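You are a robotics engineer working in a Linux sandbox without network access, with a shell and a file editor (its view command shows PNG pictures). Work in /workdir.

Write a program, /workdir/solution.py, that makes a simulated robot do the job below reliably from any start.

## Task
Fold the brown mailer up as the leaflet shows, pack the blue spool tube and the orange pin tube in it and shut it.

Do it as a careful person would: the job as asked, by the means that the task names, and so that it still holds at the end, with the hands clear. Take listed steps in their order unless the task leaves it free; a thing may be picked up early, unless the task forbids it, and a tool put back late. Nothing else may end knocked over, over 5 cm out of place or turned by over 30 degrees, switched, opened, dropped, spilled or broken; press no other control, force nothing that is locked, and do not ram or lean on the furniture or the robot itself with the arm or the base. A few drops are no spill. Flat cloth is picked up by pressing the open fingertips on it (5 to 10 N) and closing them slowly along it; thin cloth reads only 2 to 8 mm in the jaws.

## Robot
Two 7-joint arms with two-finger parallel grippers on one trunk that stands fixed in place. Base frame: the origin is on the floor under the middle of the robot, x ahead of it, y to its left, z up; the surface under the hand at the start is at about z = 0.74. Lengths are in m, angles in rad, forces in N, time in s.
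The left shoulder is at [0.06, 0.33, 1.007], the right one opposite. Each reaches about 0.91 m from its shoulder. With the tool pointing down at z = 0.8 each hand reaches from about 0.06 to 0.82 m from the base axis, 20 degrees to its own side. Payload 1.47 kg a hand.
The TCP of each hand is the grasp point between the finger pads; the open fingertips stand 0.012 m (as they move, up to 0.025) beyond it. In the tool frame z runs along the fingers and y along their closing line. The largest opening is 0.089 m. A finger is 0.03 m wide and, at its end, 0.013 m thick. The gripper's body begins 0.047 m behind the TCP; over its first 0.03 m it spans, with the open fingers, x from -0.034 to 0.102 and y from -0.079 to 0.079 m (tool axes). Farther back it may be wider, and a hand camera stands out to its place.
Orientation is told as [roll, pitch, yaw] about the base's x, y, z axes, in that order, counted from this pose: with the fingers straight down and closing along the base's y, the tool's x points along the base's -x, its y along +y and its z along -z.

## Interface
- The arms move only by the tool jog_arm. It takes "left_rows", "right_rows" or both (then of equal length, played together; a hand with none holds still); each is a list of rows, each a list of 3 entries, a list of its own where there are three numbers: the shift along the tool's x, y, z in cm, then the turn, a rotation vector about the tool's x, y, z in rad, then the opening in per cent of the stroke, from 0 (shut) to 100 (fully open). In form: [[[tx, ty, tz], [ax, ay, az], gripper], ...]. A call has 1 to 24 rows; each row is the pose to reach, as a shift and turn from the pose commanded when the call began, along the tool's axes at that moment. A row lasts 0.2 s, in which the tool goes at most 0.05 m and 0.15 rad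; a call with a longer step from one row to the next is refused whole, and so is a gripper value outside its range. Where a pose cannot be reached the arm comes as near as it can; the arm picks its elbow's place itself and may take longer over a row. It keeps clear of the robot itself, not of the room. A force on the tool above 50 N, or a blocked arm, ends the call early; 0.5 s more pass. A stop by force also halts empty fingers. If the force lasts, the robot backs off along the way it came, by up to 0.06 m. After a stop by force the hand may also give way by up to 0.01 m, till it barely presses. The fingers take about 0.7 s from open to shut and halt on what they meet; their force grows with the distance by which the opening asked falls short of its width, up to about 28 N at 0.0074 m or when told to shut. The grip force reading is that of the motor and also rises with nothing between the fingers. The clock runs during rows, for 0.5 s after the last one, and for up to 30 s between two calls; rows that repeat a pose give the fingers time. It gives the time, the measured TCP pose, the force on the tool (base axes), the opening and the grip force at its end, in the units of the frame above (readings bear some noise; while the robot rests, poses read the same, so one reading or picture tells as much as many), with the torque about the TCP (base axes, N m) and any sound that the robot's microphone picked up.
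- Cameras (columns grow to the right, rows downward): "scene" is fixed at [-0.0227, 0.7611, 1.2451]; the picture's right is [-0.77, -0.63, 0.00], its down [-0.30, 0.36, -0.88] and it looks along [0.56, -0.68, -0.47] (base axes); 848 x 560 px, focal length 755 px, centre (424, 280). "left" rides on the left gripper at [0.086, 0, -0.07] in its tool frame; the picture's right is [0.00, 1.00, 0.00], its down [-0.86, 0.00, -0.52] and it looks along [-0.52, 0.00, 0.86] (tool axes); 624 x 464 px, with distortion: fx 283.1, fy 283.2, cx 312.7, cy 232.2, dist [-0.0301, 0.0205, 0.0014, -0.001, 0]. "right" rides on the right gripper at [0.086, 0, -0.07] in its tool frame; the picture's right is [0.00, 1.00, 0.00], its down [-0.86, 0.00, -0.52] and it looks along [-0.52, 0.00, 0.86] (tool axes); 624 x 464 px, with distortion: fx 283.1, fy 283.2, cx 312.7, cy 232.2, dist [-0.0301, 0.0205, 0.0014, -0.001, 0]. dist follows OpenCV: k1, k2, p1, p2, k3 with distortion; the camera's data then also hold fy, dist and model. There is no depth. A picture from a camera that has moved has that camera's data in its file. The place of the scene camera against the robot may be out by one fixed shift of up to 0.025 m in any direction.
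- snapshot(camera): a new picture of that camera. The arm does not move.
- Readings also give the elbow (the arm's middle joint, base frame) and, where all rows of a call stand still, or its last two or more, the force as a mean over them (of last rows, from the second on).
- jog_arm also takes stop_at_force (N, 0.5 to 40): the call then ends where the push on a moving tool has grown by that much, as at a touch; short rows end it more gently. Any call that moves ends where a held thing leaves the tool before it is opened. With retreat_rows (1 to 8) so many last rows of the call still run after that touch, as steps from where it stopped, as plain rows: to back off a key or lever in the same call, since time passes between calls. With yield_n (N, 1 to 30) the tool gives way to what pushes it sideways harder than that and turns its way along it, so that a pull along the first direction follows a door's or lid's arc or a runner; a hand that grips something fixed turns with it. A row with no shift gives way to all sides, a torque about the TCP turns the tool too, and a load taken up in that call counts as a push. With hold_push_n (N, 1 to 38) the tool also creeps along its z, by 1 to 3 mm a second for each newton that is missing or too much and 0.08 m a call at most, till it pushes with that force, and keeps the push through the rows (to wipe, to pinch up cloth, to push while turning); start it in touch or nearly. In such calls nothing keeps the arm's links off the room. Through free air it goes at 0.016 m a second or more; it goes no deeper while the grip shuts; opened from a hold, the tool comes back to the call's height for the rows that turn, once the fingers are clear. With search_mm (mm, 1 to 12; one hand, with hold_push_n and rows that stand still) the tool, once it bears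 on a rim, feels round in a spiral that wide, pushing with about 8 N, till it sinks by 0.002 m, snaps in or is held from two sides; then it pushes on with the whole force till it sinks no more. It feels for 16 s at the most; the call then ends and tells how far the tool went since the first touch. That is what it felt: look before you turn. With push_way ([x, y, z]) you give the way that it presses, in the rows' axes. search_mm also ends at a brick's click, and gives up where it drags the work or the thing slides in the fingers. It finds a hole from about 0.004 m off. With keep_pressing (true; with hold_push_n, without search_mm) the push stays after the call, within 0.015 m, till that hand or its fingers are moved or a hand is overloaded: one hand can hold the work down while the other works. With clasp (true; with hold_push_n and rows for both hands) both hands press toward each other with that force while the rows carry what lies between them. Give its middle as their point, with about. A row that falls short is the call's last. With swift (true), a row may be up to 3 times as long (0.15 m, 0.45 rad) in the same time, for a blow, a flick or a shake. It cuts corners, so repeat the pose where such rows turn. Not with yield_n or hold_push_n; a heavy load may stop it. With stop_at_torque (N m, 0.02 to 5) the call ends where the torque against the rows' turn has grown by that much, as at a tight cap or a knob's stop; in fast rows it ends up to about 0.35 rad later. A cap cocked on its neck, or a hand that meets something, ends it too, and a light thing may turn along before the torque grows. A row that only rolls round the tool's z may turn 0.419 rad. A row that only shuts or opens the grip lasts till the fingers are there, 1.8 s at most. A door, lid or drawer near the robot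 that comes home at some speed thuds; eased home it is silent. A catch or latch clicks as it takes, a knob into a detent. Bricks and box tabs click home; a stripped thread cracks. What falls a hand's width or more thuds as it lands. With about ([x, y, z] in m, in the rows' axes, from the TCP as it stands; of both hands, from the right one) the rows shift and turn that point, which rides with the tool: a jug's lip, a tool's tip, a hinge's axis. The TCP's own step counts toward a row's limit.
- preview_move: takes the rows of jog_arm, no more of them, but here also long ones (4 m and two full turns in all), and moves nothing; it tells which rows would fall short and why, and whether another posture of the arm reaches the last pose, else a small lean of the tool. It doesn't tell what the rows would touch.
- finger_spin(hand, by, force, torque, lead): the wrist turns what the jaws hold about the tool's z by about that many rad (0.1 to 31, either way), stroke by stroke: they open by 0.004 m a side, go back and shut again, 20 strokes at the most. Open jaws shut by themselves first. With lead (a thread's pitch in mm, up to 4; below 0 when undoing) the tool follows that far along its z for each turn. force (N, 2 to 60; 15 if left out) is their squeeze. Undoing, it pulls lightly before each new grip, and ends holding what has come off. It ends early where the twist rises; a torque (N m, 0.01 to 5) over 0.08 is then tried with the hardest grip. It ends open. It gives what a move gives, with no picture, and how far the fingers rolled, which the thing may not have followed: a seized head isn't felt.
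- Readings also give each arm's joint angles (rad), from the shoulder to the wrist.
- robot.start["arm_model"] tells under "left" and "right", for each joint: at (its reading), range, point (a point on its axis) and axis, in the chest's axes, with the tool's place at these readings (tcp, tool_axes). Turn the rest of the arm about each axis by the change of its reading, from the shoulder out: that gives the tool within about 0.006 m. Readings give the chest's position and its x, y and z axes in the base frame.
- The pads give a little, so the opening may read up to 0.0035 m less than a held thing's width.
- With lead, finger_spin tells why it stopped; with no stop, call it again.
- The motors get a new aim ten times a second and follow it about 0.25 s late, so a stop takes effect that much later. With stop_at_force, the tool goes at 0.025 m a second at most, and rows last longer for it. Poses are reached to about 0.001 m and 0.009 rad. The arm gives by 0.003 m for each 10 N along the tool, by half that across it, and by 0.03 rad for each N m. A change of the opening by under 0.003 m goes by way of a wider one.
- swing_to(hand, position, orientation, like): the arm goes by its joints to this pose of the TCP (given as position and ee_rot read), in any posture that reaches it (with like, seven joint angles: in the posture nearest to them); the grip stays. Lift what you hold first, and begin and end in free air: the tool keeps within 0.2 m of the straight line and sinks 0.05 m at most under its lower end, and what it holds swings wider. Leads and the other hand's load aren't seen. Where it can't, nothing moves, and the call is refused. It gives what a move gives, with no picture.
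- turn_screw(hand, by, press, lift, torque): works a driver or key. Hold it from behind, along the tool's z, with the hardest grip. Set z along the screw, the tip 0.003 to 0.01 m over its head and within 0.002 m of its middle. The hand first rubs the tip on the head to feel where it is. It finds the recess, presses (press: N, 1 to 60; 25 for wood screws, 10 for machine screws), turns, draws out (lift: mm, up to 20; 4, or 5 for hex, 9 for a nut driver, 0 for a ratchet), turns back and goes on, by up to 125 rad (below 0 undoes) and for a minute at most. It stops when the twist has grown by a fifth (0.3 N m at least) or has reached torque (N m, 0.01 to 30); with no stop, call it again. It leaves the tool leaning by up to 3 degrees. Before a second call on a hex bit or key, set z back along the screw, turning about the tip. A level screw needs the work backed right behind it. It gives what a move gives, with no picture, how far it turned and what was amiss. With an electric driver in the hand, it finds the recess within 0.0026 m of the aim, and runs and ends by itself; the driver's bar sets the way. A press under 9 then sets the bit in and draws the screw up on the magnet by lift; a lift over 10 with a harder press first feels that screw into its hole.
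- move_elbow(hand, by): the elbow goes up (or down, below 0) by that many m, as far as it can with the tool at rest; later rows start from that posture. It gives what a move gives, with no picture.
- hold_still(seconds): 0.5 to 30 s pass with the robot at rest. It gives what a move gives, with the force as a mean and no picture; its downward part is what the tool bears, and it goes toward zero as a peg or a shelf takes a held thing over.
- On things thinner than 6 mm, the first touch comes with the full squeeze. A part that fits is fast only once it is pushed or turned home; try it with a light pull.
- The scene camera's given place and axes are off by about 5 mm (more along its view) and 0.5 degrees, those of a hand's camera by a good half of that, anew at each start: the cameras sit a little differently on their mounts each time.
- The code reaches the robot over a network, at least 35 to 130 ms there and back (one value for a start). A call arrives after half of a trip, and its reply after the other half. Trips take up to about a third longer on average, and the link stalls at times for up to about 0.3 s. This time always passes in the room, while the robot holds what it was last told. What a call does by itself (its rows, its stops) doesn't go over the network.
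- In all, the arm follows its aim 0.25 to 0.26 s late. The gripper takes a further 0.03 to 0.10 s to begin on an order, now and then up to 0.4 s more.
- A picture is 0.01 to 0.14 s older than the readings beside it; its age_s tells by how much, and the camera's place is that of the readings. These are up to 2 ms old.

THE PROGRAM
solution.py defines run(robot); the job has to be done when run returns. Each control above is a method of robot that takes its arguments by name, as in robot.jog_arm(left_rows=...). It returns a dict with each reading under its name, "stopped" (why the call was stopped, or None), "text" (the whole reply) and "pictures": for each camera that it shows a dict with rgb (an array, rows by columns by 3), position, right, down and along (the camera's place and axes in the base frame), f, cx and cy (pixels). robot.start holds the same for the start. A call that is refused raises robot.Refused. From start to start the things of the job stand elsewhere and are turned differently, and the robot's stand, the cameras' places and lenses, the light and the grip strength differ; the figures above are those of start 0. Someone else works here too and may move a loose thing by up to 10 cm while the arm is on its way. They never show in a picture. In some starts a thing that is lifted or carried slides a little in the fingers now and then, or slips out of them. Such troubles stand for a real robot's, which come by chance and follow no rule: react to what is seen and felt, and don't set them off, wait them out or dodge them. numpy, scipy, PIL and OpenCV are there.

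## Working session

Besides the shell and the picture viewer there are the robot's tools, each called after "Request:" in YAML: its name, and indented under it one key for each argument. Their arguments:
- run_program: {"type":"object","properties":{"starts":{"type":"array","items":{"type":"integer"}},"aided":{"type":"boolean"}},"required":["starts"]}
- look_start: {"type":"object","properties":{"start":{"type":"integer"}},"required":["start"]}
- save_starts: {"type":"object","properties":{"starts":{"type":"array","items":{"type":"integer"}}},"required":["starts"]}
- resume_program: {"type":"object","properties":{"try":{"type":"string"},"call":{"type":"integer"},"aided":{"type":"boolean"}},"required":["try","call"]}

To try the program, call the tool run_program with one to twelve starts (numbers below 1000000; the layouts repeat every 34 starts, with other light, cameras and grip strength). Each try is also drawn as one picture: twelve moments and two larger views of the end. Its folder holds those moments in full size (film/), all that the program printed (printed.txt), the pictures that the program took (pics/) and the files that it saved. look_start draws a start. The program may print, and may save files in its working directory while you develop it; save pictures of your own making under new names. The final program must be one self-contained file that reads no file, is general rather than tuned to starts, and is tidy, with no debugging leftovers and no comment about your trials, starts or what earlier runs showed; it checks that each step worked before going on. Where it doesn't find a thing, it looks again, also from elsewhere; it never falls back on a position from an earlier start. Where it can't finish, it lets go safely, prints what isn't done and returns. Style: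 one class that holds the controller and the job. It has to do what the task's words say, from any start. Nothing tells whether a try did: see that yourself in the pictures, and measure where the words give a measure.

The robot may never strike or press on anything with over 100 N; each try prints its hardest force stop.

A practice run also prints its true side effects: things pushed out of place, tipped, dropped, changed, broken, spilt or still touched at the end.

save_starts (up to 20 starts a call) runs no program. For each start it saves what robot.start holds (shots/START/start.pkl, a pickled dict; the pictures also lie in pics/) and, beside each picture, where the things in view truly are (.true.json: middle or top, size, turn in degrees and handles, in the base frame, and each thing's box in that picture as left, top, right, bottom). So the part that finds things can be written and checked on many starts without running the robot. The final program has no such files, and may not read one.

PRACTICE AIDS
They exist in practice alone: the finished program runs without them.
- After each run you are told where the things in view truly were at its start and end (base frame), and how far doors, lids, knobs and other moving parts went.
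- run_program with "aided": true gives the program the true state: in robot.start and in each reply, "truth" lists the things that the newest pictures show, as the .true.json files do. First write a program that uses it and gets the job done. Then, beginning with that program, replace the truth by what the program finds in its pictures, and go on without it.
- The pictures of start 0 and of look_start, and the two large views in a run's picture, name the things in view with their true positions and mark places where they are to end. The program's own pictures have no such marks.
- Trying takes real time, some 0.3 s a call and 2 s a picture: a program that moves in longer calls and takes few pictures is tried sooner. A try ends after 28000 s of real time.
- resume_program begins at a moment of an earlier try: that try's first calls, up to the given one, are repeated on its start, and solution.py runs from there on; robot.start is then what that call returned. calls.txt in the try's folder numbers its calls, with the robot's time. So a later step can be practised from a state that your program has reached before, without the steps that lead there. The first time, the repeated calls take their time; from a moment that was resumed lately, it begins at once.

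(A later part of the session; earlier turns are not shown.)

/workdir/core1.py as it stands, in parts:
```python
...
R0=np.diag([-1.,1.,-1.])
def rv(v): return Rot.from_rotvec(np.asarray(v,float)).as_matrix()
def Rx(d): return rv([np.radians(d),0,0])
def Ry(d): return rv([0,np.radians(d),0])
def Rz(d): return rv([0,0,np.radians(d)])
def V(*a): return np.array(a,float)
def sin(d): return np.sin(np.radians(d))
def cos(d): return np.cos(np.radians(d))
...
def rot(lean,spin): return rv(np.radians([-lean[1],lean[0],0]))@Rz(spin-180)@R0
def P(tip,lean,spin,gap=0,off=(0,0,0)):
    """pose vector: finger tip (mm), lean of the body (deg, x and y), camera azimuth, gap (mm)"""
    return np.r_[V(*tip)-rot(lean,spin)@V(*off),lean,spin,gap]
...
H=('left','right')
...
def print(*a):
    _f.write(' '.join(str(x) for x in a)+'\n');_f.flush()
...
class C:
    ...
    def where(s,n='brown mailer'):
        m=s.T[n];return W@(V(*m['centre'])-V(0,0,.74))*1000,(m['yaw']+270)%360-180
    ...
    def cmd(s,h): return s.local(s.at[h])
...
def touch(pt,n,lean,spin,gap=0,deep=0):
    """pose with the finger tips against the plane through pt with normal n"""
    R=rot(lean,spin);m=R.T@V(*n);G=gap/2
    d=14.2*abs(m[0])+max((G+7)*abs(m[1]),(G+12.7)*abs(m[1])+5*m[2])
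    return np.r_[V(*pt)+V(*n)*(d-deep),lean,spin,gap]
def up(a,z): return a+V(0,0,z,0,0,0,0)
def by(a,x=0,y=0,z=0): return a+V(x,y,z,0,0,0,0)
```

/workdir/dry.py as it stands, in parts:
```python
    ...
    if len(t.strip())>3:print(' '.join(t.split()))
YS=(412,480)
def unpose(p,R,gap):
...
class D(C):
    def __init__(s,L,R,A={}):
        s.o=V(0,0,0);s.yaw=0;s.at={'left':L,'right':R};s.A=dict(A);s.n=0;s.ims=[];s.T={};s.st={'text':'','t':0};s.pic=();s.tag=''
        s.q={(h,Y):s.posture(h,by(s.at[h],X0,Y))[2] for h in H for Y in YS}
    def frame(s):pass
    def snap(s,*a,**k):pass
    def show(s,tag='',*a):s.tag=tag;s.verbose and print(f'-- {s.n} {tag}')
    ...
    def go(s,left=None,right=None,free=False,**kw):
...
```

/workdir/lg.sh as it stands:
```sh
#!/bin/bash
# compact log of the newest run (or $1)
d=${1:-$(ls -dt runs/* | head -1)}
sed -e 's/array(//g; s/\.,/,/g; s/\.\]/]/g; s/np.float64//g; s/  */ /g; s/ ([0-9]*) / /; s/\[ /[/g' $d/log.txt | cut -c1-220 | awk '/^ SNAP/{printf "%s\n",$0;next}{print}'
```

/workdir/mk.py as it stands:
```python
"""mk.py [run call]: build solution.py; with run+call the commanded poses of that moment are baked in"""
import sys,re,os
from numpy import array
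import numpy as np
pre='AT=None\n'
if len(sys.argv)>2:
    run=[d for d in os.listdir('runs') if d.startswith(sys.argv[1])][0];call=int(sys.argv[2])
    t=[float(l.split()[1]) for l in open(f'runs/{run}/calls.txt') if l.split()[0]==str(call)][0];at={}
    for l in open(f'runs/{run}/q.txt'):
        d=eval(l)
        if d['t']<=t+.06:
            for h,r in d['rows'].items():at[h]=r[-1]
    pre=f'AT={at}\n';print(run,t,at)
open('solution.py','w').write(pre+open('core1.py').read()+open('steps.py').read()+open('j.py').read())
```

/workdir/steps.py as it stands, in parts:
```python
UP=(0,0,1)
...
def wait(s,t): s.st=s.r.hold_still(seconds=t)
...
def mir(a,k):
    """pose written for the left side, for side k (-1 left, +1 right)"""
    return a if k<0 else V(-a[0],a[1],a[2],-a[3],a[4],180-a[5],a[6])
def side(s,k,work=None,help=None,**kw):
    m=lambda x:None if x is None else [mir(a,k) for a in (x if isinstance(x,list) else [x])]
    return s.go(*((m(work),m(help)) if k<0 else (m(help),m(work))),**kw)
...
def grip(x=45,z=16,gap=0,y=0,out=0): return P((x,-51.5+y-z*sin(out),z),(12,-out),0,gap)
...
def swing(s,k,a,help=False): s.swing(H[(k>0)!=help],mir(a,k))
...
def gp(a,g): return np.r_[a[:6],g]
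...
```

```bash
cd /workdir; cat >> steps.py <<'E'
def pose(tip,R,gap,near):
    u=-R[:,2];n=np.hypot(u[0],u[1]);lean=u[:2]/max(n,1e-9)*np.degrees(np.arctan2(n,u[2]));x=rv(np.radians([lean[1],-lean[0],0]))@R[:,0]
    return np.r_[tip,lean,near+(np.degrees(np.arctan2(x[1],x[0]))-near+180)%360-180,gap]
BOX=dict(fw=90,bw=90,lfe=90,rfe=90,lbe=90,rbe=90,lo=90,lt=90,li=90,ro=90,rt=90,ri=90)
def shift(s,X,Y):
    s.A=dict(BOX);s.go(right=P((190,-20,170),(0,0),270));s.swing('right',P((230,0,200),(0,0),90))
    g=mir(grip(),1);s.frame();s.go(up(g,2));s.o=V(X,Y,0);s.yaw=0;s.go(up(g,2),v=12);s.go(up(g,-1),hold=1)
    s.go([gp(g,30),by(gp(g,30),-13,0,70),P((-170,-30,170),(0,0),180,30)]);s.snap('scene','free');s.frame()
def pick(s,h,name,L,end):
    p,y=s.where(name);p=Rz(-s.yaw)@(p-s.o);mid=53 if h=='left' else 127;y=y-90-s.yaw+90*end
    sp=(y-mid+90)%180-90+mid;g=88.8 if end else 55;a=P((p[0],p[1],10),(0,0),sp,g)
    s.swing(h,up(a,120));s.go(**{h:[up(a,40),a]},v=20,hold=1);s.show('at')
    s.go(**{h:gp(a,L-8)},hold=4);s.show('grip');print(s.st[h+'_grip_force']);s.go(**{h:up(gp(a,L-8),130)});s.show('lift');s.snap(h)
def tubes(s):
    pick(s,'left','blue spool tube',26,0)
    at=lambda z,y=10,t=24,g=18:P((0,y+3*sin(t),z),(0,-t),180,g)
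    s.swing('left',P((-150,-30,150),(0,-15),180));s.go([at(110,-18),at(70,-8)],hold=1,free=True);s.snap('right')
    for z in (50,35,27):s.go(at(z,10-(z-27)*.42),v=8,hold=2);s.show(z);s.snap('right');s.snap('scene')
    s.go(at(27,g=33),hold=3);s.show('open');s.go([at(70,-8,g=33),at(110,-25,g=33),P((-200,-30,170),(0,0),180)],v=20);s.snap('scene','blue');s.frame();print(s.where('blue spool tube'))
    pick(s,'right','orange pin tube',82,1)
    at=lambda z,g=74:P((0,-24,z),(0,-4),270,g)
    s.swing('right',P((150,-40,150),(0,0),270));s.go(right=[by(at(100),0,-6),by(at(70),0,-3)],hold=1,free=True)
    for z in (30,15):s.go(right=at(z),v=10,hold=2);s.show(z)
    s.go(right=at(15,88.8),hold=3);s.go(right=[by(at(100,88.8),0,-6),P((200,-40,170),(0,0),270)],v=20);s.snap('scene','orange');s.snap('right');s.frame();print(s.where('orange pin tube'),s.where('blue spool tube'),s.o)
def hi(gap=0,y=0): return P((45,-51.5+y,36),(7,0),0,gap)
def pinchH(s,k):
    swing(s,k,P((110,-60,150),(5,0),0),True)
    side(s,k,None,[by(hi(30),5,0,45),hi(30)],hold=1,free=True);side(s,k,None,[hi(15),hi()],v=5,hold=3);side(s,k,None,up(hi(),-3),v=6,hold=2);s.show('pinched');s.snap(H[k<0]);s.frame()
def unpinch(s,k): side(s,k,None,[hi(26),by(hi(26),5,0,45),P((190,-60,150),(0,0),0)],free=True)
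def wing(s,k):
    n='lw' if k<0 else 'rw'
    def at(w):
        I=lambda v:np.interp(w,(0,30,60,90,130,165),v)
        m=V(-sin(w),cos(w),0);p=V(-77,51.5,60.6+I((47,47,50,52,55,55)))+I((45,45,40,38,38,38))*V(-cos(w),-sin(w),0)+1.5*m
        lean=(I((-28,-34,-36,-40,-45,-45)),I((18,4,-6,-12,-18,-24)));spin=I((186,210,200,185,180,180))
        return P(p,lean,spin,off=(14.2,-12.7,-5)) if w<=30 else touch(p,m,lean,spin)
    st=by(at(0),0,12);swing(s,k,P((-200,40,150),(-15,0),180))
    side(s,k,[by(st,-50,0,10),st],hold=1,free=True);s.show('free')
    for A in ((0,10,20,30),(45,60,75,90),(110,130,145,160)):
        s.A[n]=A[-1];side(s,k,[at(a) for a in A],v=15,hold=2);s.show(A[-1]);s.snap(H[k<0]);s.snap('scene')
    wait(s,5);s.A[n]=90
    side(s,k,[at(a) for a in (135,110,88)]+[by(at(88),-60,0,30)]);s.snap('scene','rel');s.snap(H[k<0])
def tuck(s):
    def at(b,gap=0,x=-56):
        M=Rx(b)@Ry(-80);return pose(V(x,51.5,160)+Rx(b)@V(0,0,28),M@Rz(-180)@R0,gap,s.at['left'][5]-s.yaw if 0 else -b*.85)
    s.swing('left',by(at(0,x=-125),0,0,15));s.go([at(0,30,-110),at(0,30)],hold=1,free=True);s.go([at(0,15),at(0)],v=5,hold=3);s.show('pinched')
    for A in ((10,20,30),(45,60,72)):
        s.A['tuck']=A[-1];s.go([at(b) for b in A],w=4,hold=2);s.show(A[-1]);s.snap('scene')
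    s.A['tuck']=38;s.go([at(55),at(40),at(40,24),at(40,24,-125)]);s.snap('scene','rel')
def onflap(psi,b,r,x=25):
    g=psi-b;n=V(0,sin(g),cos(g));return V(x,51.5-99.4*cos(psi)-r*cos(g),60.6+99.4*sin(psi)+r*sin(g))+1.5*n,n
def close(s):
    unpinch(s,-1);s.frame();Hd=touch((97,-15,62),UP,(20,0),0)+V(0,0,-4,0,0,0,0)
    s.go(right=[by(Hd,10,0,30),up(Hd,6)],hold=1,free=True);s.go(right=up(Hd,-7),v=5,hold=2);s.show('hold');s.snap('right');s.frame()
    at=lambda p:touch(*onflap(p,38,18),(-12,np.interp(p,(8,90),(-8,8))),180)
    s.swing('left',P((-60,60,250),(-10,0),180));s.go([by(at(90),0,12,45),by(at(90),0,8,4)],hold=1,free=True)
    for A in ((90,82,75),(65,55,45),(35,22,9)):
        s.A['lid']=90-A[-1];s.go([at(p) for p in A],v=12,hold=2);s.show(A[-1]);s.snap('scene')
    wait(s,5);s.A['lid']=45;s.go([at(p) for p in (22,35,48)]+[up(at(48),15)]);s.snap('scene','rel')
    tuckin(s)
def tuckin(s):
    at=lambda p,b:P(onflap(p,b,29)[0],(-12,np.interp(p-b,(-78,8),(-30,10))),180,off=(14.2*0,7,0))+V(0,0,0,0,0,0,0)
    fix=lambda p,b:at(p,b)+np.r_[onflap(p,b,29)[1]*14.2*abs(rot(at(p,b)[3:5],180)[:,0]@onflap(p,b,29)[1]),0,0,0,0]
    s.go([up(fix(45,38),12)],hold=1)
    for A in (((45,38),(38,42),(35,55)),((35,70),(36,85)),((37,98),(37,110)),((30,111),(24,110),(19,108))):
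        s.A.update(lid=90-A[-1][0],tuck=A[-1][1]);s.go([fix(*a) for a in A],v=8,hold=2);s.show(A[-1]);s.snap('scene')
    s.go([by(fix(19,108),0,-14,4),by(fix(19,108),0,-14,50)],v=15);s.snap('scene','rel')
    top=lambda p:touch(V(0,51.5-80*cos(p),62.1+80*sin(p)),(0,sin(p),cos(p)),(-8,0),180)
    s.go([up(top(19),25),top(19)],hold=1);s.A.update(lid=90,tuck=90)
    for p in (10,0,-4):s.go(top(p),v=6,hold=2);s.show(p);s.snap('scene')
    wait(s,6);s.go(up(top(0),60),up(s.cmd('right'),40));s.go(P((-200,0,200),(0,0),180),P((200,0,200),(0,0),0));s.snap('scene','shut');wait(s,10);s.snap('scene','later')
def lid(s):
    pinchH(s,1);wing(s,1);side(s,1,P((-200,0,170),(-10,0),180));unpinch(s,1);s.snap('scene');s.frame()
    pinchH(s,-1);wing(s,-1);tuck(s);close(s)
E
sed -i 's/^YS=(412,480)/import os;YS=eval(os.environ.get("YS","(412,480)"))/; s/^X0=-40/X0=int(os.environ.get("X0",-40))/' dry.py
YS="(490,)" X0=-20 python dry.py "
s=D(P((-170,-30,170),(0,0),180,30),P((230,0,200),(0,0),90),BOX)
s.where=lambda n:{'b':(V(-330,20,13),4),'o':(V(290,0,13),28)}[n[0]]
tubes(s);lid(s)
"
```

```text
Traceback (most recent call last):
  File "/workdir/dry.py", line 74, in <module>
    exec(sys.argv[1])
    ~~~~^^^^^^^^^^^^^
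  File "<string>", line 4, in <module>
  File "<string>", line 307, in tubes
  File "<string>", line 305, in pick
KeyError: 'left_grip_force'
```

```bash
cd /workdir; sed -i "s/s.st={'text':'','t':0}/s.st={'text':'','t':0,'left_grip_force':'','right_grip_force':''}/" dry.py
YS="(490,)" X0=-20 python dry.py "
s=D(P((-170,-30,170),(0,0),180,30),P((230,0,200),(0,0),90),BOX)
s.where=lambda n:{'b':(V(-330,20,13),4),'o':(V(290,0,13),28)}[n[0]]
tubes(s);lid(s)
"
```

```text
6 tubes l490q7=0.11
7 tubes l490q7=0.06
8 tubes l[2.0, lid, knuckle, 2.1, tuck, knuckle] l490q7=0.02
9 tubes l[-1.4, lid, knuckle] l490q7=0.0
10 tubes l[-4.8, fw, finger, -1.6, lid, knuckle] l490q7=0.0
11 tubes l490q7=0.05
(array([-330.,   20.,   13.]), 4)

(array([290.,   0.,  13.]), 28) (array([-330.,   20.,   13.]), 4) [0. 0. 0.]
35 pinchH r[-2.0, rw, body, -0.9, rw, body]
36 pinchH r[-2.0, rw, body]
37 pinchH r[-2.1, rw, body]
47 tuck l490q7=0.0 l490REACH=4
48 tuck l490REACH=264 l490q7=0.0
49 tuck l490REACH=211 l490q7=0.0
50 unpinch r[-1.9, rw, body, -1.7, tuck, knuckle, -0.9, rw, body]
53 close l[-0.7, tuck, finger]
62 tuckin l490REACH=35
```

```bash
cd /workdir; YS="(490,)" X0=-20 python dry.py "
s=D(P((-170,-30,170),(0,0),180,30),P((230,0,200),(0,0),90),BOX)
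for Y in (490,540):
 for X in (-20,-100):
  for a in (P((0,11,27),(0,-24),180),P((0,11,27),(0,-24),0),P((25,-45,75),(-12,-30),180),P((25,-45,75),(-12,-30),165),P((25,-45,75),(-25,-30),0)):
    p,R,q,e=s.posture('left',by(a,X,Y));print(Y,X,a[3:6],np.round(q,2),round(e,3))
for al in (80,65):
 for cam in (-180,0):
  for b in (0,36,72):
    a=pose(V(-56,51.5,160)+Rx(b)@V(0,0,28),Rx(b)@Ry(-al)@Rz(cam)@R0,0,cam+180);p,R,q,e=s.posture('left',by(a,-20,490));print(al,cam,b,np.round(a[3:6]),np.round(q,2),round(e,3))
"
```

```text
490 -20 [  0. -24. 180.] [ 0.63  0.36  0.    2.23 -0.88  0.32  3.02] 0.0
490 -20 [  0. -24.   0.] [ 0.63  0.36  0.    2.23 -0.88  0.32 -0.13] 0.0
490 -20 [-12. -30. 180.] [-1.35 -0.29  2.07  2.54 -0.39 -0.07  2.77] 0.0
490 -20 [-12. -30. 165.] [-1.35 -0.29  2.07  2.54 -0.39 -0.07  2.51] 0.0
490 -20 [-25. -30.   0.] [ 0.74  0.2  -0.    2.66  0.08 -0.39 -0.91] 0.0
490 -100 [  0. -24. 180.] [ 0.45  0.26  0.    2.39 -1.03  0.21  3.  ] 0.0
490 -100 [  0. -24.   0.] [ 0.45  0.26  0.    2.39 -1.03  0.21 -0.14] 0.0
490 -100 [-12. -30. 180.] [-1.16 -0.21  1.65  2.7  -0.72 -0.18  2.88] 0.0
490 -100 [-12. -30. 165.] [-1.16 -0.21  1.65  2.7  -0.72 -0.18  2.61] 0.0
490 -100 [-25. -30.   0.] [ 2.62 -2.02 -1.27  2.49  0.83 -1.66 -3.05] 0.07
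540 -20 [  0. -24. 180.] [ 0.58  0.46  0.    2.09 -0.78  0.33  2.86] 0.0
540 -20 [  0. -24.   0.] [ 0.58  0.46  0.    2.09 -0.78  0.33 -0.28] 0.0
540 -20 [-12. -30. 180.] [-1.7  -0.33  2.41  2.43  0.05 -0.06  2.32] 0.0
540 -20 [-12. -30. 165.] [-1.7  -0.33  2.41  2.43  0.05 -0.06  2.06] 0.0
540 -20 [-25. -30.   0.] [ 0.61  0.28 -0.    2.52 -0.17 -0.34 -0.79] 0.0
540 -100 [  0. -24. 180.] [ 0.41  0.36  0.    2.25 -0.88  0.22  2.82] 0.0
540 -100 [  0. -24.   0.] [ 0.41  0.36  0.    2.25 -0.88  0.22 -0.32] 0.0
540 -100 [-12. -30. 180.] [-1.86 -0.2   2.29  2.56 -0.68 -0.15  2.76] 0.0
540 -100 [-12. -30. 165.] [-1.86 -0.2   2.29  2.56 -0.68 -0.15  2.5 ] 0.0
540 -100 [-25. -30.   0.] [ 0.75  0.17 -0.13  2.34  2.24  0.08 -3.05] 0.03
80 -180 0 [-80.  -0.   0.] [-0.01  0.4   0.    2.08  1.46  1.44 -2.47] 0.0
80 -180 36 [-81.  -8. -31.] [ 0.    0.33 -0.    2.23  1.58  1.4  -3.05] 0.041
80 -180 72 [-86. -14. -63.] [ 0.07  0.37 -0.09  2.31  1.7   1.48 -3.05] 0.264
80 0 0 [-80.  -0. 180.] [-0.01  0.4   0.    2.08  1.46  1.44  0.67] 0.0
80 0 36 [-81.  -8. 149.] [-0.    0.33  0.    2.23  1.58  1.4  -0.05] 0.0
80 0 72 [-86. -14. 117.] [-0.01  0.37  0.    2.31  1.69  1.45 -0.8 ] 0.0
65 -180 0 [-65.  -0.   0.] [ 0.07  0.27  0.    2.09  1.3   1.22 -2.29] 0.0
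65 -180 36 [-68. -19. -23.] [ 0.11  0.12 -0.    2.36  1.65  1.07 -3.05] 0.016
65 -180 72 [-75. -33. -50.] [ 0.26  0.18 -0.17  2.51  1.99  1.26 -3.05] 0.283
65 0 0 [-65.  -0. 180.] [0.07 0.27 0.   2.09 1.3  1.22 0.85] 0.0
65 0 36 [-68. -19. 157.] [0.11 0.12 0.   2.36 1.65 1.06 0.03] 0.0
65 0 72 [-75. -33. 130.] [ 0.09  0.17 -0.    2.51  1.98  1.24 -0.87] 0.0
```

```bash
cd /workdir; python - <<'E'
s=open('steps.py').read()
s=s.replace("(0,-t),180,g)","(0,-t),0,g)").replace("s.swing('left',P((-150,-30,150),(0,-15),180))","s.swing('left',P((-120,-40,150),(0,-15),0))").replace("at(110,-25,g=33),P((-200,-30,170),(0,0),180)]","at(110,-25,g=33),P((-220,-50,170),(0,0),0)]")
s=s.replace("P((45,-51.5+y,36),(7,0),0,gap)","P((30,-51.5+y,36),(5,0),0,gap)")
s=s.replace("M@Rz(-180)@R0,gap,s.at['left'][5]-s.yaw if 0 else -b*.85)","M@R0,gap,180-b*.85)")
a=s.index("def tuckin(s)");b=s.index("    s.go([by(fix(19,108)")
s=s[:a]+'''def tuckin(s):
    def fix(p,b):
        lean=(-14,np.interp(p-b,(-76,8),(-10,10)));R=rot(lean,180);m=R.T@onflap(p,b,0)[1];ch=5.7*abs(m[1])+5*m[2]>0
        pt,n=onflap(p,b,26.4 if ch else 34)
        return P(pt+n*14.2*abs(m[0]),lean,180,off=(0,12.7,-5) if ch else (0,7,0))
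    s.go([up(fix(45,38),12)],hold=1)
    for A in (((45,38),(38,42),(35,55)),((35,70),(36,85)),((37,98),(37,111)),((32,112),(27,112),(23,110))):
        s.A.update(lid=90-A[-1][0],tuck=A[-1][1]);s.go([fix(*a) for a in A],v=8,hold=2);s.show(A[-1]);s.snap('scene')
'''+s[b:].replace("fix(19,108)","fix(23,110)").replace("top(19)","top(23)").replace("for p in (10,0,-4)","for p in (12,0,-4)")
open('steps.py','w').write(s)
E
YS="(490,)" X0=-20 python dry.py "
s=D(P((-170,-30,170),(0,0),180,30),P((230,0,200),(0,0),90),BOX)
s.where=lambda n:{'b':(V(-330,20,13),4),'o':(V(290,0,13),28)}[n[0]]
tubes(s);lid(s)
"; tail -2 runs/036_start25/calls.txt
```

```text
8 tubes l[2.0, lid, knuckle, 2.1, tuck, knuckle]
9 tubes l[-1.4, lid, knuckle]
10 tubes l[-4.8, fw, finger, -1.6, lid, knuckle]
(array([-330.,   20.,   13.]), 4)

(array([290.,   0.,  13.]), 28) (array([-330.,   20.,   13.]), 4) [0. 0. 0.]
36 pinchH r[5.0, rw, body]
37 pinchH r[4.2, rw, body]
50 unpinch r[-4.1, tuck, knuckle, 0.0, tuck, knuckle, 3.4, tuck, knuckle]
53 close l[-0.3, tuck, finger]
63 tuckin l[-2.2, tuck, finger, -2.0, lid, finger]
216 335.2 s snapshot
217 335.3 s snapshot
```

```bash
cd /workdir; python - <<'E'
s=open('steps.py').read()
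s=s.replace("[hi(26),by(hi(26),5,0,45),P((190,-60,150),(0,0),0)]","[hi(22),by(hi(22),3,0,30),by(hi(22),10,-45,40),P((190,-90,150),(0,0),0)]")
s=s.replace("np.interp(p-b,(-76,8),(-10,10))","np.interp(p-b,(-87,8),(-17,10))")
open('steps.py','w').write(s)
E
cat > j.py <<'E'
def job(s):
    s.snap('left');s.frame();shift(s,-20,490);tubes(s);lid(s)
E
YS="(490,)" X0=-20 python dry.py "
s=D(P((-170,-30,170),(0,0),180,30),P((230,0,200),(0,0),90),BOX)
lid(s)
"; python mk.py 036 217
```

```text
15 pinchH r[5.0, rw, body]
16 pinchH r[4.2, rw, body]
32 close l[-0.3, tuck, finger]
036_start25 335.3 {'left': [-78.18, 369.96, 12.0, -11.99, -0.42, 182.0, 0.0], 'right': [48.23, 419.94, 102.0, 0.0, 0.0, 272.0, 0.0]}
```

Request:
resume_program:
  try: "036_start25"
  call: 217
  aided: true

```text
start 25: the program ran to its end; ended at 357 s after 12 calls; force stops 0; side effects: bx spool is still touched; picture: runs/037_start25/film.png
truly, at the start (base frame, m): brown mailer middle [0.514, -0.014, 0.741], turned -81.0 degrees; blue spool tube middle [0.513, 0.349, 0.753], turned -176.0 degrees; brown mailer inside top [0.518, -0.013, 0.743], turned -81.0 degrees; orange pin tube middle [0.488, -0.274, 0.753], turned 28.0 degrees; brown mailer left inner wall middle [0.485, 0.166, 0.741], turned to -0.0 degrees (shut 90.0, open 0.0); brown mailer left wall top middle [0.49, 0.135, 0.741], turned to -0.0 degrees (shut 90.0, open 0.0); brown mailer left back ear middle [0.576, 0.105, 0.741], turned to 0.0 degrees (shut 90.0, open 0.0); brown mailer left outer wall middle [0.495, 0.102, 0.741], turned to -0.0 degrees (shut 90.0, open 0.0); brown mailer left lid wing middle [0.657, 0.109, 0.741], turned to 0.0 degrees (shut 90.0, open 0.0); brown mailer right front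 ear middle [0.453, -0.133, 0.741], turned to -0.0 degrees (shut 90.0, open 0.0); brown mailer right wall top middle [0.539, -0.163, 0.741], turned to -0.0 degrees (shut 90.0, open 0.0); brown mailer right outer wall middle [0.534, -0.131, 0.741], turned to -0.0 degrees (shut 90.0, open 0.0); brown mailer right inner wall middle [0.544, -0.195, 0.741], turned to -0.0 degrees (shut 90.0, open 0.0); brown mailer front wall middle [0.435, -0.027, 0.741], turned to 0.0 degrees (shut 90.0, open 0.0); brown mailer left front ear middle [0.419, 0.079, 0.741], turned to -0.0 degrees (shut 90.0, open 0.0); brown mailer back wall middle [0.595, -0.001, 0.741], turned to -0.0 degrees (shut 90.0, open 0.0)
truly, at the end (base frame, m): brown mailer middle [0.49, 0.02, 0.741], turned -90.0 degrees; blue spool tube middle [0.536, 0.35, 0.753], turned -176.0 degrees; brown mailer inside top [0.494, 0.02, 0.743], turned -90.0 degrees; orange pin tube middle [0.488, -0.274, 0.753], turned 28.0 degrees; brown mailer right lid wing middle [0.541, -0.078, 0.851], turned to 1.2 degrees (shut 90.0, open 0.0); brown mailer right wall top middle [0.49, -0.065, 0.8], turned to 94.0 degrees (shut 90.0, open 0.0); brown mailer right front ear middle [0.461, -0.065, 0.77], turned to 89.4 degrees (shut 90.0, open 0.0); brown mailer right outer wall middle [0.49, -0.068, 0.771], turned to 89.5 degrees (shut 90.0, open 0.0); brown mailer left lid wing middle [0.541, 0.119, 0.851], turned to 1.1 degrees (shut 90.0, open 0.0); brown mailer right inner wall middle [0.49, -0.061, 0.771], turned to 85.3 degrees (shut 90.0, open 0.0); brown mailer left outer wall middle [0.49, 0.109, 0.771], turned to 89.5 degrees (shut 90.0, open 0.0); brown mailer tuck flap middle [0.541, 0.02, 0.926], turned to 0.7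 degrees (shut 90.0, open 0.0); brown mailer left wall top middle [0.49, 0.106, 0.801], turned to 89.0 degrees (shut 90.0, open 0.0); brown mailer right back ear middle [0.519, -0.065, 0.77], turned to 89.4 degrees (shut 90.0, open 0.0); brown mailer left inner wall middle [0.49, 0.102, 0.772], turned to 90.3 degrees (shut 90.0, open 0.0); brown mailer left front ear middle [0.461, 0.106, 0.77], turned to 89.4 degrees (shut 90.0, open 0.0)
truly, parts that move: brown mailer left inner wall turns from 90 (shut) to 0 (open) degrees: -0 at the start, -0 to 90.3 on the way, 90.3 at the end; brown mailer left wall top turns from 90 (shut) to 0 (open) degrees: -0 at the start, -0 to 89 on the way, 89 at the end; brown mailer left back ear turns from 90 (shut) to 0 (open) degrees: 0 at the start, 0 to 0 on the way, 0 at the end; brown mailer left outer wall turns from 90 (shut) to 0 (open) degrees: -0 at the start, -0 to 89.5 on the way, 89.5 at the end; brown mailer left lid wing turns from 90 (shut) to 0 (open) degrees: 0 at the start, 0 to 1.1 on the way, 1.1 at the end; brown mailer right front ear turns from 90 (shut) to 0 (open) degrees: -0 at the start, -0 to 90.1 on the way, 89.4 at the end; brown mailer right wall top turns from 90 (shut) to 0 (open) degrees: -0 at the start, -0 to 99.4 on the way, 94 at the end; brown mailer right outer wall turns from 90 (shut) to 0 (open) degrees: -0 at the start, -0 to 90.4 on the way, 89.5 at the end
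```

```bash
cd /workdir; ./lg.sh | sed -e 's/ \(fw\|bw\|lbe\|lfe\|rbe\|rfe\|low\|row\|liw\|riw\|lwt\|rwt\)=\(8[4-9]\|9[0-5]\)//g'
```

```text
 SNAP l ([-36, 424, 2]), 2.0, 0)
 SNAP free s ([0, 0, 1]), 0.0, 0)
at t 355.4 l [-327.9 29.9 26.2] F[-0. -1.4 27.2] gap57.3 | r [213.7 -58.3 200.3] F[0.2 0.6 -0.6] 
 >> ['stopped in row 3 (left hand): the held thing left the tool; the commanded pose is now the measured one']
STOP t 356.8 l [-328.5 28.4 26. ] F[-0.3 -1.1 2.1] gap17.2 | r [213.4 -57.9 200.2] F[0.1 0.2 0. ] stopped in row 3 (left hand): the held t 
 SNAP s ([0, 0, 1]), 0.0, 0)
```

```bash
cd /workdir; sed -i 's/y=y-90-s.yaw+90\*end/y=y-s.yaw+90*end/' steps.py; python mk.py 036 217; sed -i 's/^sed -e /sed -e "s\/ \\(fw\\|bw\\|lbe\\|lfe\\|rbe\\|rfe\\|low\\|row\\|liw\\|riw\\|lwt\\|rwt\\)=\\(89\\|90\\)\/\/g" -e /' lg.sh; cat lg.sh
```

```text
036_start25 335.3 {'left': [-78.18, 369.96, 12.0, -11.99, -0.42, 182.0, 0.0], 'right': [48.23, 419.94, 102.0, 0.0, 0.0, 272.0, 0.0]}
#!/bin/bash
# compact log of the newest run (or $1)
d=${1:-$(ls -dt runs/* | head -1)}
sed -e "s/ \(fw\|bw\|lbe\|lfe\|rbe\|rfe\|low\|row\|liw\|riw\|lwt\|rwt\)=\(89\|90\)//g" -e 's/array(//g; s/\.,/,/g; s/\.\]/]/g; s/np.float64//g; s/  */ /g; s/ ([0-9]*) / /; s/\[ /[/g' $d/log.txt | cut -c1-220 | awk '/^ SNAP/{printf "%s\n",$0;next}{print}'
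```

Request:
resume_program:
  try: "036_start25"
  call: 217
  aided: true

```text
start 25: the program ran to its end; ended at 534 s after 132 calls; force stops 0; side effects: none; picture: runs/038_start25/film.png
truly, at the start (base frame, m): brown mailer middle [0.514, -0.014, 0.741], turned -81.0 degrees; blue spool tube middle [0.513, 0.349, 0.753], turned -176.0 degrees; brown mailer inside top [0.518, -0.013, 0.743], turned -81.0 degrees; orange pin tube middle [0.488, -0.274, 0.753], turned 28.0 degrees; brown mailer left inner wall middle [0.485, 0.166, 0.741], turned to -0.0 degrees (shut 90.0, open 0.0); brown mailer left wall top middle [0.49, 0.135, 0.741], turned to -0.0 degrees (shut 90.0, open 0.0); brown mailer left back ear middle [0.576, 0.105, 0.741], turned to 0.0 degrees (shut 90.0, open 0.0); brown mailer left outer wall middle [0.495, 0.102, 0.741], turned to -0.0 degrees (shut 90.0, open 0.0); brown mailer left lid wing middle [0.657, 0.109, 0.741], turned to 0.0 degrees (shut 90.0, open 0.0); brown mailer right front ear middle [0.453, -0.133, 0.741], turned to -0.0 degrees (shut 90.0, open 0.0); brown mailer right wall top middle [0.539, -0.163, 0.741], turned to -0.0 degrees (shut 90.0, open 0.0); brown mailer right outer wall middle [0.534, -0.131, 0.741], turned to -0.0 degrees (shut 90.0, open 0.0); brown mailer right inner wall middle [0.544, -0.195, 0.741], turned to -0.0 degrees (shut 90.0, open 0.0); brown mailer front wall middle [0.435, -0.027, 0.741], turned to 0.0 degrees (shut 90.0, open 0.0); brown mailer left front ear middle [0.419, 0.079, 0.741], turned to -0.0 degrees (shut 90.0, open 0.0); brown mailer back wall middle [0.595, -0.001, 0.741], turned to -0.0 degrees (shut 90.0, open 0.0)
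truly, at the end (base frame, m): brown mailer middle [0.492, 0.025, 0.741], turned -90.0 degrees; blue spool tube middle [0.513, 0.023, 0.756], turned 90.0 degrees; brown mailer inside top [0.496, 0.025, 0.743], turned -90.0 degrees; orange pin tube middle [0.474, 0.024, 0.756], turned 88.0 degrees; brown mailer right lid wing middle [0.489, -0.052, 0.812], turned to 90.0 degrees (shut 90.0, open 0.0); brown mailer left lid wing middle [0.489, 0.101, 0.812], turned to 91.0 degrees (shut 90.0, open 0.0); brown mailer right wall top middle [0.492, -0.061, 0.8], turned to 91.5 degrees (shut 90.0, open 0.0); brown mailer left wall top middle [0.491, 0.11, 0.801], turned to 88.0 degrees (shut 90.0, open 0.0); brown mailer right outer wall middle [0.492, -0.064, 0.771], turned to 89.5 degrees (shut 90.0, open 0.0); brown mailer left outer wall middle [0.491, 0.113, 0.771], turned to 89.5 degrees (shut 90.0, open 0.0); brown mailer right inner wall middle [0.492, -0.057, 0.772], turned to 87.8 degrees (shut 90.0, open 0.0); brown mailer left inner wall middle [0.491, 0.106, 0.772], turned to 91.3 degrees (shut 90.0, open 0.0); brown mailer right front ear middle [0.463, -0.061, 0.77], turned to 89.4 degrees (shut 90.0, open 0.0); brown mailer right back ear middle [0.521, -0.06, 0.769], turned to 89.4 degrees (shut 90.0, open 0.0); brown mailer left front ear middle [0.462, 0.11, 0.77], turned to 89.4 degrees (shut 90.0, open 0.0); brown mailer tuck flap middle [0.436, 0.024, 0.862], turned to 26.6 degrees (shut 90.0, open 0.0)
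truly, parts that move: brown mailer left inner wall turns from 90 (shut) to 0 (open) degrees: -0 at the start, -0 to 91.3 on the way, 91.3 at the end; brown mailer left wall top turns from 90 (shut) to 0 (open) degrees: -0 at the start, -0 to 89 on the way, 88 at the end; brown mailer left back ear turns from 90 (shut) to 0 (open) degrees: 0 at the start, 0 to 89.5 on the way, 89.4 at the end; brown mailer left outer wall turns from 90 (shut) to 0 (open) degrees: -0 at the start, -0 to 89.5 on the way, 89.5 at the end; brown mailer left lid wing turns from 90 (shut) to 0 (open) degrees: 0 at the start, 0 to 157.4 on the way, 91 at the end; brown mailer right front ear turns from 90 (shut) to 0 (open) degrees: -0 at the start, -0 to 89.5 on the way, 89.4 at the end; brown mailer right wall top turns from 90 (shut) to 0 (open) degrees: -0 at the start, -0 to 94 on the way, 91.5 at the end; brown mailer right outer wall turns from 90 (shut) to 0 (open) degrees: -0 at the start, -0 to 89.9 on the way, 89.5 at the end
```

```bash
cd /workdir; ./lg.sh | sed -e 's/ \(fw\|bw\|lbe\|lfe\|rbe\|rfe\|low\|row\|liw\|riw\|lwt\|rwt\)=\(8[4-9]\|9[0-5]\)//g'
```

```text
 SNAP l ([-36, 424, 2]), 2.0, 0)
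 SNAP free s ([-1, 0, 1]), 0.0, 0)
at t 353.3 l [-328.1 22.2 10. ] F[-0.7 0.4 0.3] gap55.3 | r [214.5 -58. 200. ] F[-0.5 -0.6 0. ] 
grip t 356.0 l [-328. 22.7 10.1] F[-0.3 -0.5 -0.2] gap25.6 | r [214.5 -57.9 200. ] F[0.1 0.3 0. ] 
28.0
lift t 358.2 l [-328.1 23. 139.7] F[0. 0.3 -2.8] gap25.6 | r [214.5 -57.9 200. ] F[0.2 0.7 0.6] 
 SNAP l ([0, 0, 1]), 0.0, 0)
 SNAP r ([0, 0, 1]), 0.0, 0)
50 t 363.8 l [0.2 1.4 49.8] F[-0.7 0.6 -2.7] gap25.6 | r [214.5 -57.9 200. ] F[-0.6 0.5 0.2] 
 SNAP r ([0, 0, 1]), 0.0, 0)
 SNAP s ([0, 0, 1]), 0.0, 0)
35 t 365.6 l [-0. 8.2 34.5] F[-0.6 0. -2.2] gap25.6 | r [214.5 -57.9 200. ] F[0.5 -0. -0.3] 
 SNAP r ([0, 0, 1]), 0.0, 0)
 SNAP s ([0, 0, 1]), 0.0, 0)
27 t 367.2 l [0.9 10.5 30.6] F[-1.9 -1.6 4.6] gap25.6 | r [214.5 -58.1 200.1] F[-0.4 -0.5 0. ] 
 SNAP r ([1, 1, 1]), 0.0, 0)
 SNAP s ([1, 1, 1]), 0.0, 0)
open t 370.1 l [0.9 12.9 30.7] F[0.5 0.4 5.1] gap33.1 | r [214.6 -58. 200. ] F[0.2 0.1 1. ] 
 SNAP blue s ([1, 0, 1]), 0.0, 0)
([-19, 503, 16]), -180.0)
at t 380.1 l [-220.7 -49.1 169.9] F[0.7 -0.2 -0.1] | r [293.4 -1.7 9.8] F[-0. -0.4 0.1] gap88.8 
grip t 381.6 l [-220.7 -49.1 169.9] F[-0.5 -0.4 -0.9] | r [293.9 -1.7 11.8] F[0.4 -0.6 -1.7] gap81.8 
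27.8
lift t 383.2 l [-220.6 -49.1 169.9] F[-0.2 0.2 0.4] | r [293.4 -1.6 143. ] F[-0. -0.7 -1.8] gap81.8 
 SNAP r ([0, 0, 1]), 0.0, 0)
 swing right [-1.3 -0.3 2.4 0.2 0.2 -0. 7.8] None
30 t 388.7 l [-220.6 -49. 169.9] F[-0.1 0.1 0.1] | r [-0.3 -23.9 32.9] F[-0.1 -0.3 -2.5] gap81.8 
15 t 390.1 l [-220.7 -49. 169.9] F[-0.6 -0.2 0.7] | r [-0. -24. 17.7] F[0.4 0.9 -1.9] gap81.8 
 SNAP orange s ([0, 0, 1]), 0.0, 0)
 SNAP r ([0, 0, 1]), 0.0, 0)
([-20, 466, 16]), 179.0) ([-19, 503, 16]), -180.0) [-20. 490. 0]
pinched t 405.2 l [-30.3 -51.3 36. ] F[-1.8 -2.6 6.4] gap2.6 | r [200. -39.8 170.1] F[0.2 -0.4 0.2] 
 SNAP l ([0, 0, 1]), 0.0, 0)
free t 413.1 l [-30.2 -51. 35.9] F[-1.9 -1.8 6.1] gap2.6 | r [106.7 78.4 104.8] F[-0.7 0. 1.2] 
30 t 415.5 l [-30.2 -51. 35.9] F[-2.4 -2.5 6.9] gap2.6 | r [109. 49. 105.1] F[1.5 1.1 0.1] 
 SNAP l ([0, 0, 1]), 0.0, 0) l=5 rlw=20
 SNAP s ([0, 0, 1]), 0.0, 0) l=5 rlw=20
90 t 418.1 l [-30.2 -51. 35.8] F[-0.7 -2.2 7.1] gap3.1 | r [90.5 13.8 112.3] F[1.3 1.1 0.7] 
 SNAP l ([0, 0, 1]), 0.0, 0) rlw=91
 SNAP s ([0, 0, 1]), 0.0, 0) rlw=91
160 t 420.1 l [-30.2 -50.5 35.6] F[-0.7 -0.3 5.5] gap2.9 | r [44.2 28.5 115.3] F[-0.4 -1.1 -0.4] 
 SNAP l ([0, 1, 1]), 0.0, 0) l=-4 rlw=155
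 SNAP s ([0, 1, 1]), 0.0, 0) l=-4 rlw=155
 SNAP rel s ([0, 1, 1]), 0.0, 0) rlw=90
 SNAP l ([0, 1, 1]), 0.0, 0) rlw=90
 SNAP s ([-3, 0, 1]), 0.0, 0) rlw=90
pinched t 438.0 l [-187.6 -89.9 150.1] F[-0.5 0.2 1. ] | r [29.9 -50.9 36.4] F[1.9 -3.8 9. ] gap2.8 
 SNAP r ([-1, 1, 1]), 0.0, 0) rlw=90
free t 441.5 l [-107.4 77.4 104.6] F[0.1 0.3 -0.5] | r [30.9 -51.6 36.4] F[2.3 -2.9 9.3] gap2.8 
30 t 443.9 l [-108.8 48.3 106. ] F[-1.3 1.3 -0.1] | r [30.9 -51.6 36.3] F[2.2 -1.7 7.1] gap2.8 
 SNAP r ([0, 0, 1]), 0.0, 0) llw=20 rlw=90
 SNAP s ([0, 0, 1]), 0.0, 0) llw=20 rlw=90
90 t 446.5 l [-90.9 14. 113. ] F[-2.1 1.2 0.2] | r [30.8 -51.7 36.3] F[1.7 -1.8 8.4] gap2.8 
 SNAP r ([0, -1, 1]), 0.0, 0) llw=89 rlw=90
 SNAP s ([0, -1, 1]), 0.0, 0) llw=89 rlw=90
160 t 448.5 l [-44.6 28.4 116.3] F[0.1 -0.2 -0.3] | r [30.8 -51.6 36.3] F[1.6 -2.2 9. ] gap2.8 
 SNAP r ([0, 0, 1]), 0.0, 0) llw=157 l=-4
 SNAP s ([0, 0, 1]), 0.0, 0) llw=157 l=-4
 SNAP rel s ([0, 0, 1]), 0.0, 0) llw=91 rlw=90
 SNAP r ([0, 0, 1]), 0.0, 0) llw=91 rlw=90
pinched t 462.8 l [-55.5 50.7 187.6] F[-0.7 0.1 0.4] gap2.7 | r [30.6 -51.6 36.2] F[2.1 -1.8 6.6] gap2.8 
30 t 465.6 l [-55.3 37.2 184.2] F[-0.4 -0.9 -0.4] gap3.3 | r [30.5 -51.1 36.1] F[1. -1. 7.3] gap3.2 
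 SNAP s ([0, 0, 1]), 0.0, 0) llw=91 rlw=90 tf=28
72 t 468.9 l [-56.2 27.8 169.3] F[1.3 3.3 0.7] gap3.3 | r [30.1 -51.3 36.1] F[0.9 -3.6 8.4] gap3.2 
 SNAP s ([-1, 1, 2]), 0.0, 0) llw=91 rlw=90 tf=71
 SNAP rel s ([-1, 1, 1]), 0.0, 0) llw=91 rlw=90
hold t 477.4 l [-123.9 32.5 181.3] F[0.5 0.2 -0.2] gap24.0 | r [96.8 -14.4 58.7] F[1.4 -0. 3.3] 
 SNAP r ([0, 0, 1]), 0.0, 0) llw=91 rlw=90 tf=35
75 t 484.3 l [24.4 15.4 173. ] F[1.1 1. 0.8] | r [97.3 -14.5 58.6] F[1.3 -0. 4. ] 
 SNAP s ([0, 0, 1]), 0.0, 0) llw=91 l=14 rlw=90 tf=38
45 t 486.6 l [25.1 -36.7 138.4] F[0.3 0.4 1.4] | r [97.3 -14.5 58.6] F[1.2 0.4 4.2] 
 SNAP s ([0, 0, 1]), 0.0, 0) llw=91 l=42 rlw=90 tf=42
9 t 489.3 l [24.8 -66. 73.1] F[-1.8 -1. 1.3] | r [97.3 -14.5 58.6] F[1.3 0.1 4.4] 
 SNAP s ([0, 0, 1]), 0.0, 0) llw=91 l=80 rlw=90 tf=38
 SNAP rel s ([0, 0, 1]), 0.0, 0) llw=91 l=48 rlw=90 tf=35
(35, 55) t 500.1 l [25.2 -70.5 110.9] F[1. -0.8 0.6] | r [97.3 -14.4 58.4] F[2.1 0.5 4. ] 
 SNAP s ([0, 0, 1]), 0.0, 0) llw=91 l=60 rlw=90 tf=35
(36, 85) t 502.0 l [26.6 -61.5 95.7] F[-1.6 -0.2 1.2] | r [97.3 -14.4 58.4] F[0.5 0.4 4.5] 
 SNAP s ([0, 0, 1]), 0.0, 0) llw=91 l=69 rlw=90 tf=35
(37, 111) t 503.4 l [26. -50.6 88.2] F[-0.7 -3.2 1.1] | r [97.3 -14.4 58.4] F[0.1 0.4 4.4] 
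 SNAP s ([0, 0, 1]), 0.0, 0) llw=91 l=77 rlw=90 tf=35
(23, 110) t 505.6 l [26.9 -54.2 67.5] F[-1.9 -0.8 5.2] | r [97.3 -14.4 58.4] F[0.3 -0. 3.7] 
 SNAP s ([0, 0, 1]), 0.0, 0) llw=91 l=89 rlw=90 tf=29
 SNAP rel s ([0, 0, 1]), 0.0, 0) llw=91 l=62 rlw=90 tf=31
12 t 510.5 l [0. -26.1 81.7] F[-0.3 0.2 0.9] | r [97.3 -14.5 58.4] F[1.1 0.5 4.5] 
 SNAP s ([0, 0, 1]), 0.0, 0) llw=91 l=78 rlw=90 tf=32
0 t 512.4 l [-0.2 -28. 67. ] F[-1.9 -1. 6.2] | r [97.3 -14.5 58.4] F[0.7 -0. 3.3] 
 SNAP s ([0, 0, 1]), 0.0, 0) llw=91 l=87 rlw=90 tf=29
-4 t 513.7 l [-0.1 -27.9 66. ] F[-4.5 -3.6 13.7] | r [97.4 -14.5 58.4] F[1.3 0.4 3.7] 
 SNAP s ([0, 0, 1]), 0.0, 0) llw=91 l=88 rlw=90 tf=19
 SNAP shut s ([0, 0, 1]), 0.0, 0) llw=91 rlw=90
 SNAP later s ([0, 0, 1]), 0.0, 0) llw=91 rlw=90
```

```bash
cd /workdir
python - <<'E'
s=open('steps.py').read()
a=s.index("def close(s)");b=s.index("    s.go([by(fix(23,110)")
s=s[:a]+'''def press(z=0): return P((97,-15,62.9+z),(20,0),0)
def close(s):
    unpinch(s,-1);s.frame()
    s.go(right=[by(press(),10,0,30),press(6)],hold=1,free=True);tuckin(s)
def tuckin(s):
    s.go(right=press(-11),v=5,hold=2);s.show('hold');s.snap('right');s.frame()
    def fix(p,b):
        lean=(-14,np.interp(p-b,(-87,5,55),(-17,4,14)));R=rot(lean,180);m=R.T@onflap(p,b,0)[1];ch=5.7*abs(m[1])+5*m[2]>0
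        off,r=((0,-7,0),49) if m[1]>0 else ((0,12.7,-5),27.4) if ch else ((0,7,0),35)
        pt,n=onflap(p,b,r,30)
        return P(pt+n*14.2*abs(m[0]),lean,180,off=off)
    s.swing('left',P((-60,40,260),(-10,0),180));s.go([up(fix(90,35),35),up(fix(90,35),10)],hold=1,free=True)
    for A in (((90,35),(88,45),(87,55)),((87,65),(86,75),(85,85)),((75,85),(62,85),(50,85),(38,86)),((37,98),(37,111)),((32,112),(27,112),(23,110))):
        s.A.update(lid=90-A[-1][0],tuck=A[-1][1]);s.go([fix(*a) for a in A],v=8,hold=2);s.show(A[-1]);s.snap('scene')
'''+s[b:]
open('steps.py','w').write(s)
E
cat > j.py <<'E'
def job(s):
    s.snap('right');s.frame();tuckin(s)
E
YS="(490,)" X0=-20 python dry.py "
s=D(P((-124,32,181),(-80,-8),150,0),press(),dict(BOX,lw=90,rw=90,tuck=35))
tuckin(s)
"; awk '$2>473 && $2<481' runs/038_start25/calls.txt
```

```text
311 474.0 s jog_arm
312 475.8 s jog_arm
313 477.4 s jog_arm
314 477.5 s snapshot
315 480.6 s swing_to
```

```bash
cd /workdir; python mk.py 038 314
```

```text
038_start25 477.5 {'left': [-149.0, 524.5, 181.45, -81.83, -9.27, 146.03, 24.0], 'right': [72.0, 477.0, 55.86, 20.0, 0.0, 0.0, 0.0]}
```

Request:
resume_program:
  try: "038_start25"
  call: 314
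  aided: true

```text
start 25: the program ran to its end; ended at 524 s after 30 calls; force stops 0; side effects: none; picture: runs/039_start25/film.png
truly, at the start (base frame, m): brown mailer middle [0.514, -0.014, 0.741], turned -81.0 degrees; blue spool tube middle [0.513, 0.349, 0.753], turned -176.0 degrees; brown mailer inside top [0.518, -0.013, 0.743], turned -81.0 degrees; orange pin tube middle [0.488, -0.274, 0.753], turned 28.0 degrees; brown mailer left inner wall middle [0.485, 0.166, 0.741], turned to -0.0 degrees (shut 90.0, open 0.0); brown mailer left wall top middle [0.49, 0.135, 0.741], turned to -0.0 degrees (shut 90.0, open 0.0); brown mailer left back ear middle [0.576, 0.105, 0.741], turned to 0.0 degrees (shut 90.0, open 0.0); brown mailer left outer wall middle [0.495, 0.102, 0.741], turned to -0.0 degrees (shut 90.0, open 0.0); brown mailer left lid wing middle [0.657, 0.109, 0.741], turned to 0.0 degrees (shut 90.0, open 0.0); brown mailer right front ear middle [0.453, -0.133, 0.741], turned to -0.0 degrees (shut 90.0, open 0.0); brown mailer right wall top middle [0.539, -0.163, 0.741], turned to -0.0 degrees (shut 90.0, open 0.0); brown mailer right outer wall middle [0.534, -0.131, 0.741], turned to -0.0 degrees (shut 90.0, open 0.0); brown mailer right inner wall middle [0.544, -0.195, 0.741], turned to -0.0 degrees (shut 90.0, open 0.0); brown mailer front wall middle [0.435, -0.027, 0.741], turned to 0.0 degrees (shut 90.0, open 0.0); brown mailer left front ear middle [0.419, 0.079, 0.741], turned to -0.0 degrees (shut 90.0, open 0.0); brown mailer back wall middle [0.595, -0.001, 0.741], turned to -0.0 degrees (shut 90.0, open 0.0)
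truly, at the end (base frame, m): brown mailer middle [0.492, 0.025, 0.741], turned -90.0 degrees; blue spool tube middle [0.511, 0.023, 0.756], turned 91.0 degrees; orange pin tube middle [0.472, 0.026, 0.756], turned 86.0 degrees; brown mailer left lid wing middle [0.519, 0.102, 0.845], turned to 91.0 degrees (shut 90.0, open 0.0); brown mailer right lid wing middle [0.519, -0.051, 0.845], turned to 91.2 degrees (shut 90.0, open 0.0); brown mailer left wall top middle [0.492, 0.11, 0.801], turned to 88.2 degrees (shut 90.0, open 0.0); brown mailer right wall top middle [0.492, -0.06, 0.8], turned to 90.3 degrees (shut 90.0, open 0.0); brown mailer tuck flap middle [0.506, 0.025, 0.893], turned to 90.2 degrees (shut 90.0, open 0.0); brown mailer left outer wall middle [0.492, 0.114, 0.771], turned to 89.5 degrees (shut 90.0, open 0.0); brown mailer right outer wall middle [0.492, -0.063, 0.771], turned to 89.7 degrees (shut 90.0, open 0.0); brown mailer right inner wall middle [0.492, -0.056, 0.772], turned to 89.0 degrees (shut 90.0, open 0.0); brown mailer right back ear middle [0.524, -0.06, 0.772], turned to 89.4 degrees (shut 90.0, open 0.0); brown mailer right front ear middle [0.462, -0.06, 0.77], turned to 89.5 degrees (shut 90.0, open 0.0); brown mailer lid middle [0.54, 0.025, 0.849], turned to 17.0 degrees (shut 90.0, open 0.0); brown mailer front wall middle [0.44, 0.025, 0.771], turned to 89.0 degrees (shut 90.0, open 0.0); brown mailer back wall middle [0.546, 0.025, 0.771], turned to 83.7 degrees (shut 90.0, open 0.0)
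truly, parts that move: brown mailer left inner wall turns from 90 (shut) to 0 (open) degrees: -0 at the start, -0 to 91.1 on the way, 91.1 at the end; brown mailer left wall top turns from 90 (shut) to 0 (open) degrees: -0 at the start, -0 to 89 on the way, 88.2 at the end; brown mailer left back ear turns from 90 (shut) to 0 (open) degrees: 0 at the start, 0 to 89.4 on the way, 89.4 at the end; brown mailer left outer wall turns from 90 (shut) to 0 (open) degrees: -0 at the start, -0 to 89.5 on the way, 89.5 at the end; brown mailer left lid wing turns from 90 (shut) to 0 (open) degrees: 0 at the start, 0 to 157.1 on the way, 91 at the end; brown mailer right front ear turns from 90 (shut) to 0 (open) degrees: -0 at the start, -0 to 90 on the way, 89.5 at the end; brown mailer right wall top turns from 90 (shut) to 0 (open) degrees: -0 at the start, -0 to 94 on the way, 90.3 at the end; brown mailer right outer wall turns from 90 (shut) to 0 (open) degrees: -0 at the start, -0 to 90.4 on the way, 89.7 at the end
```

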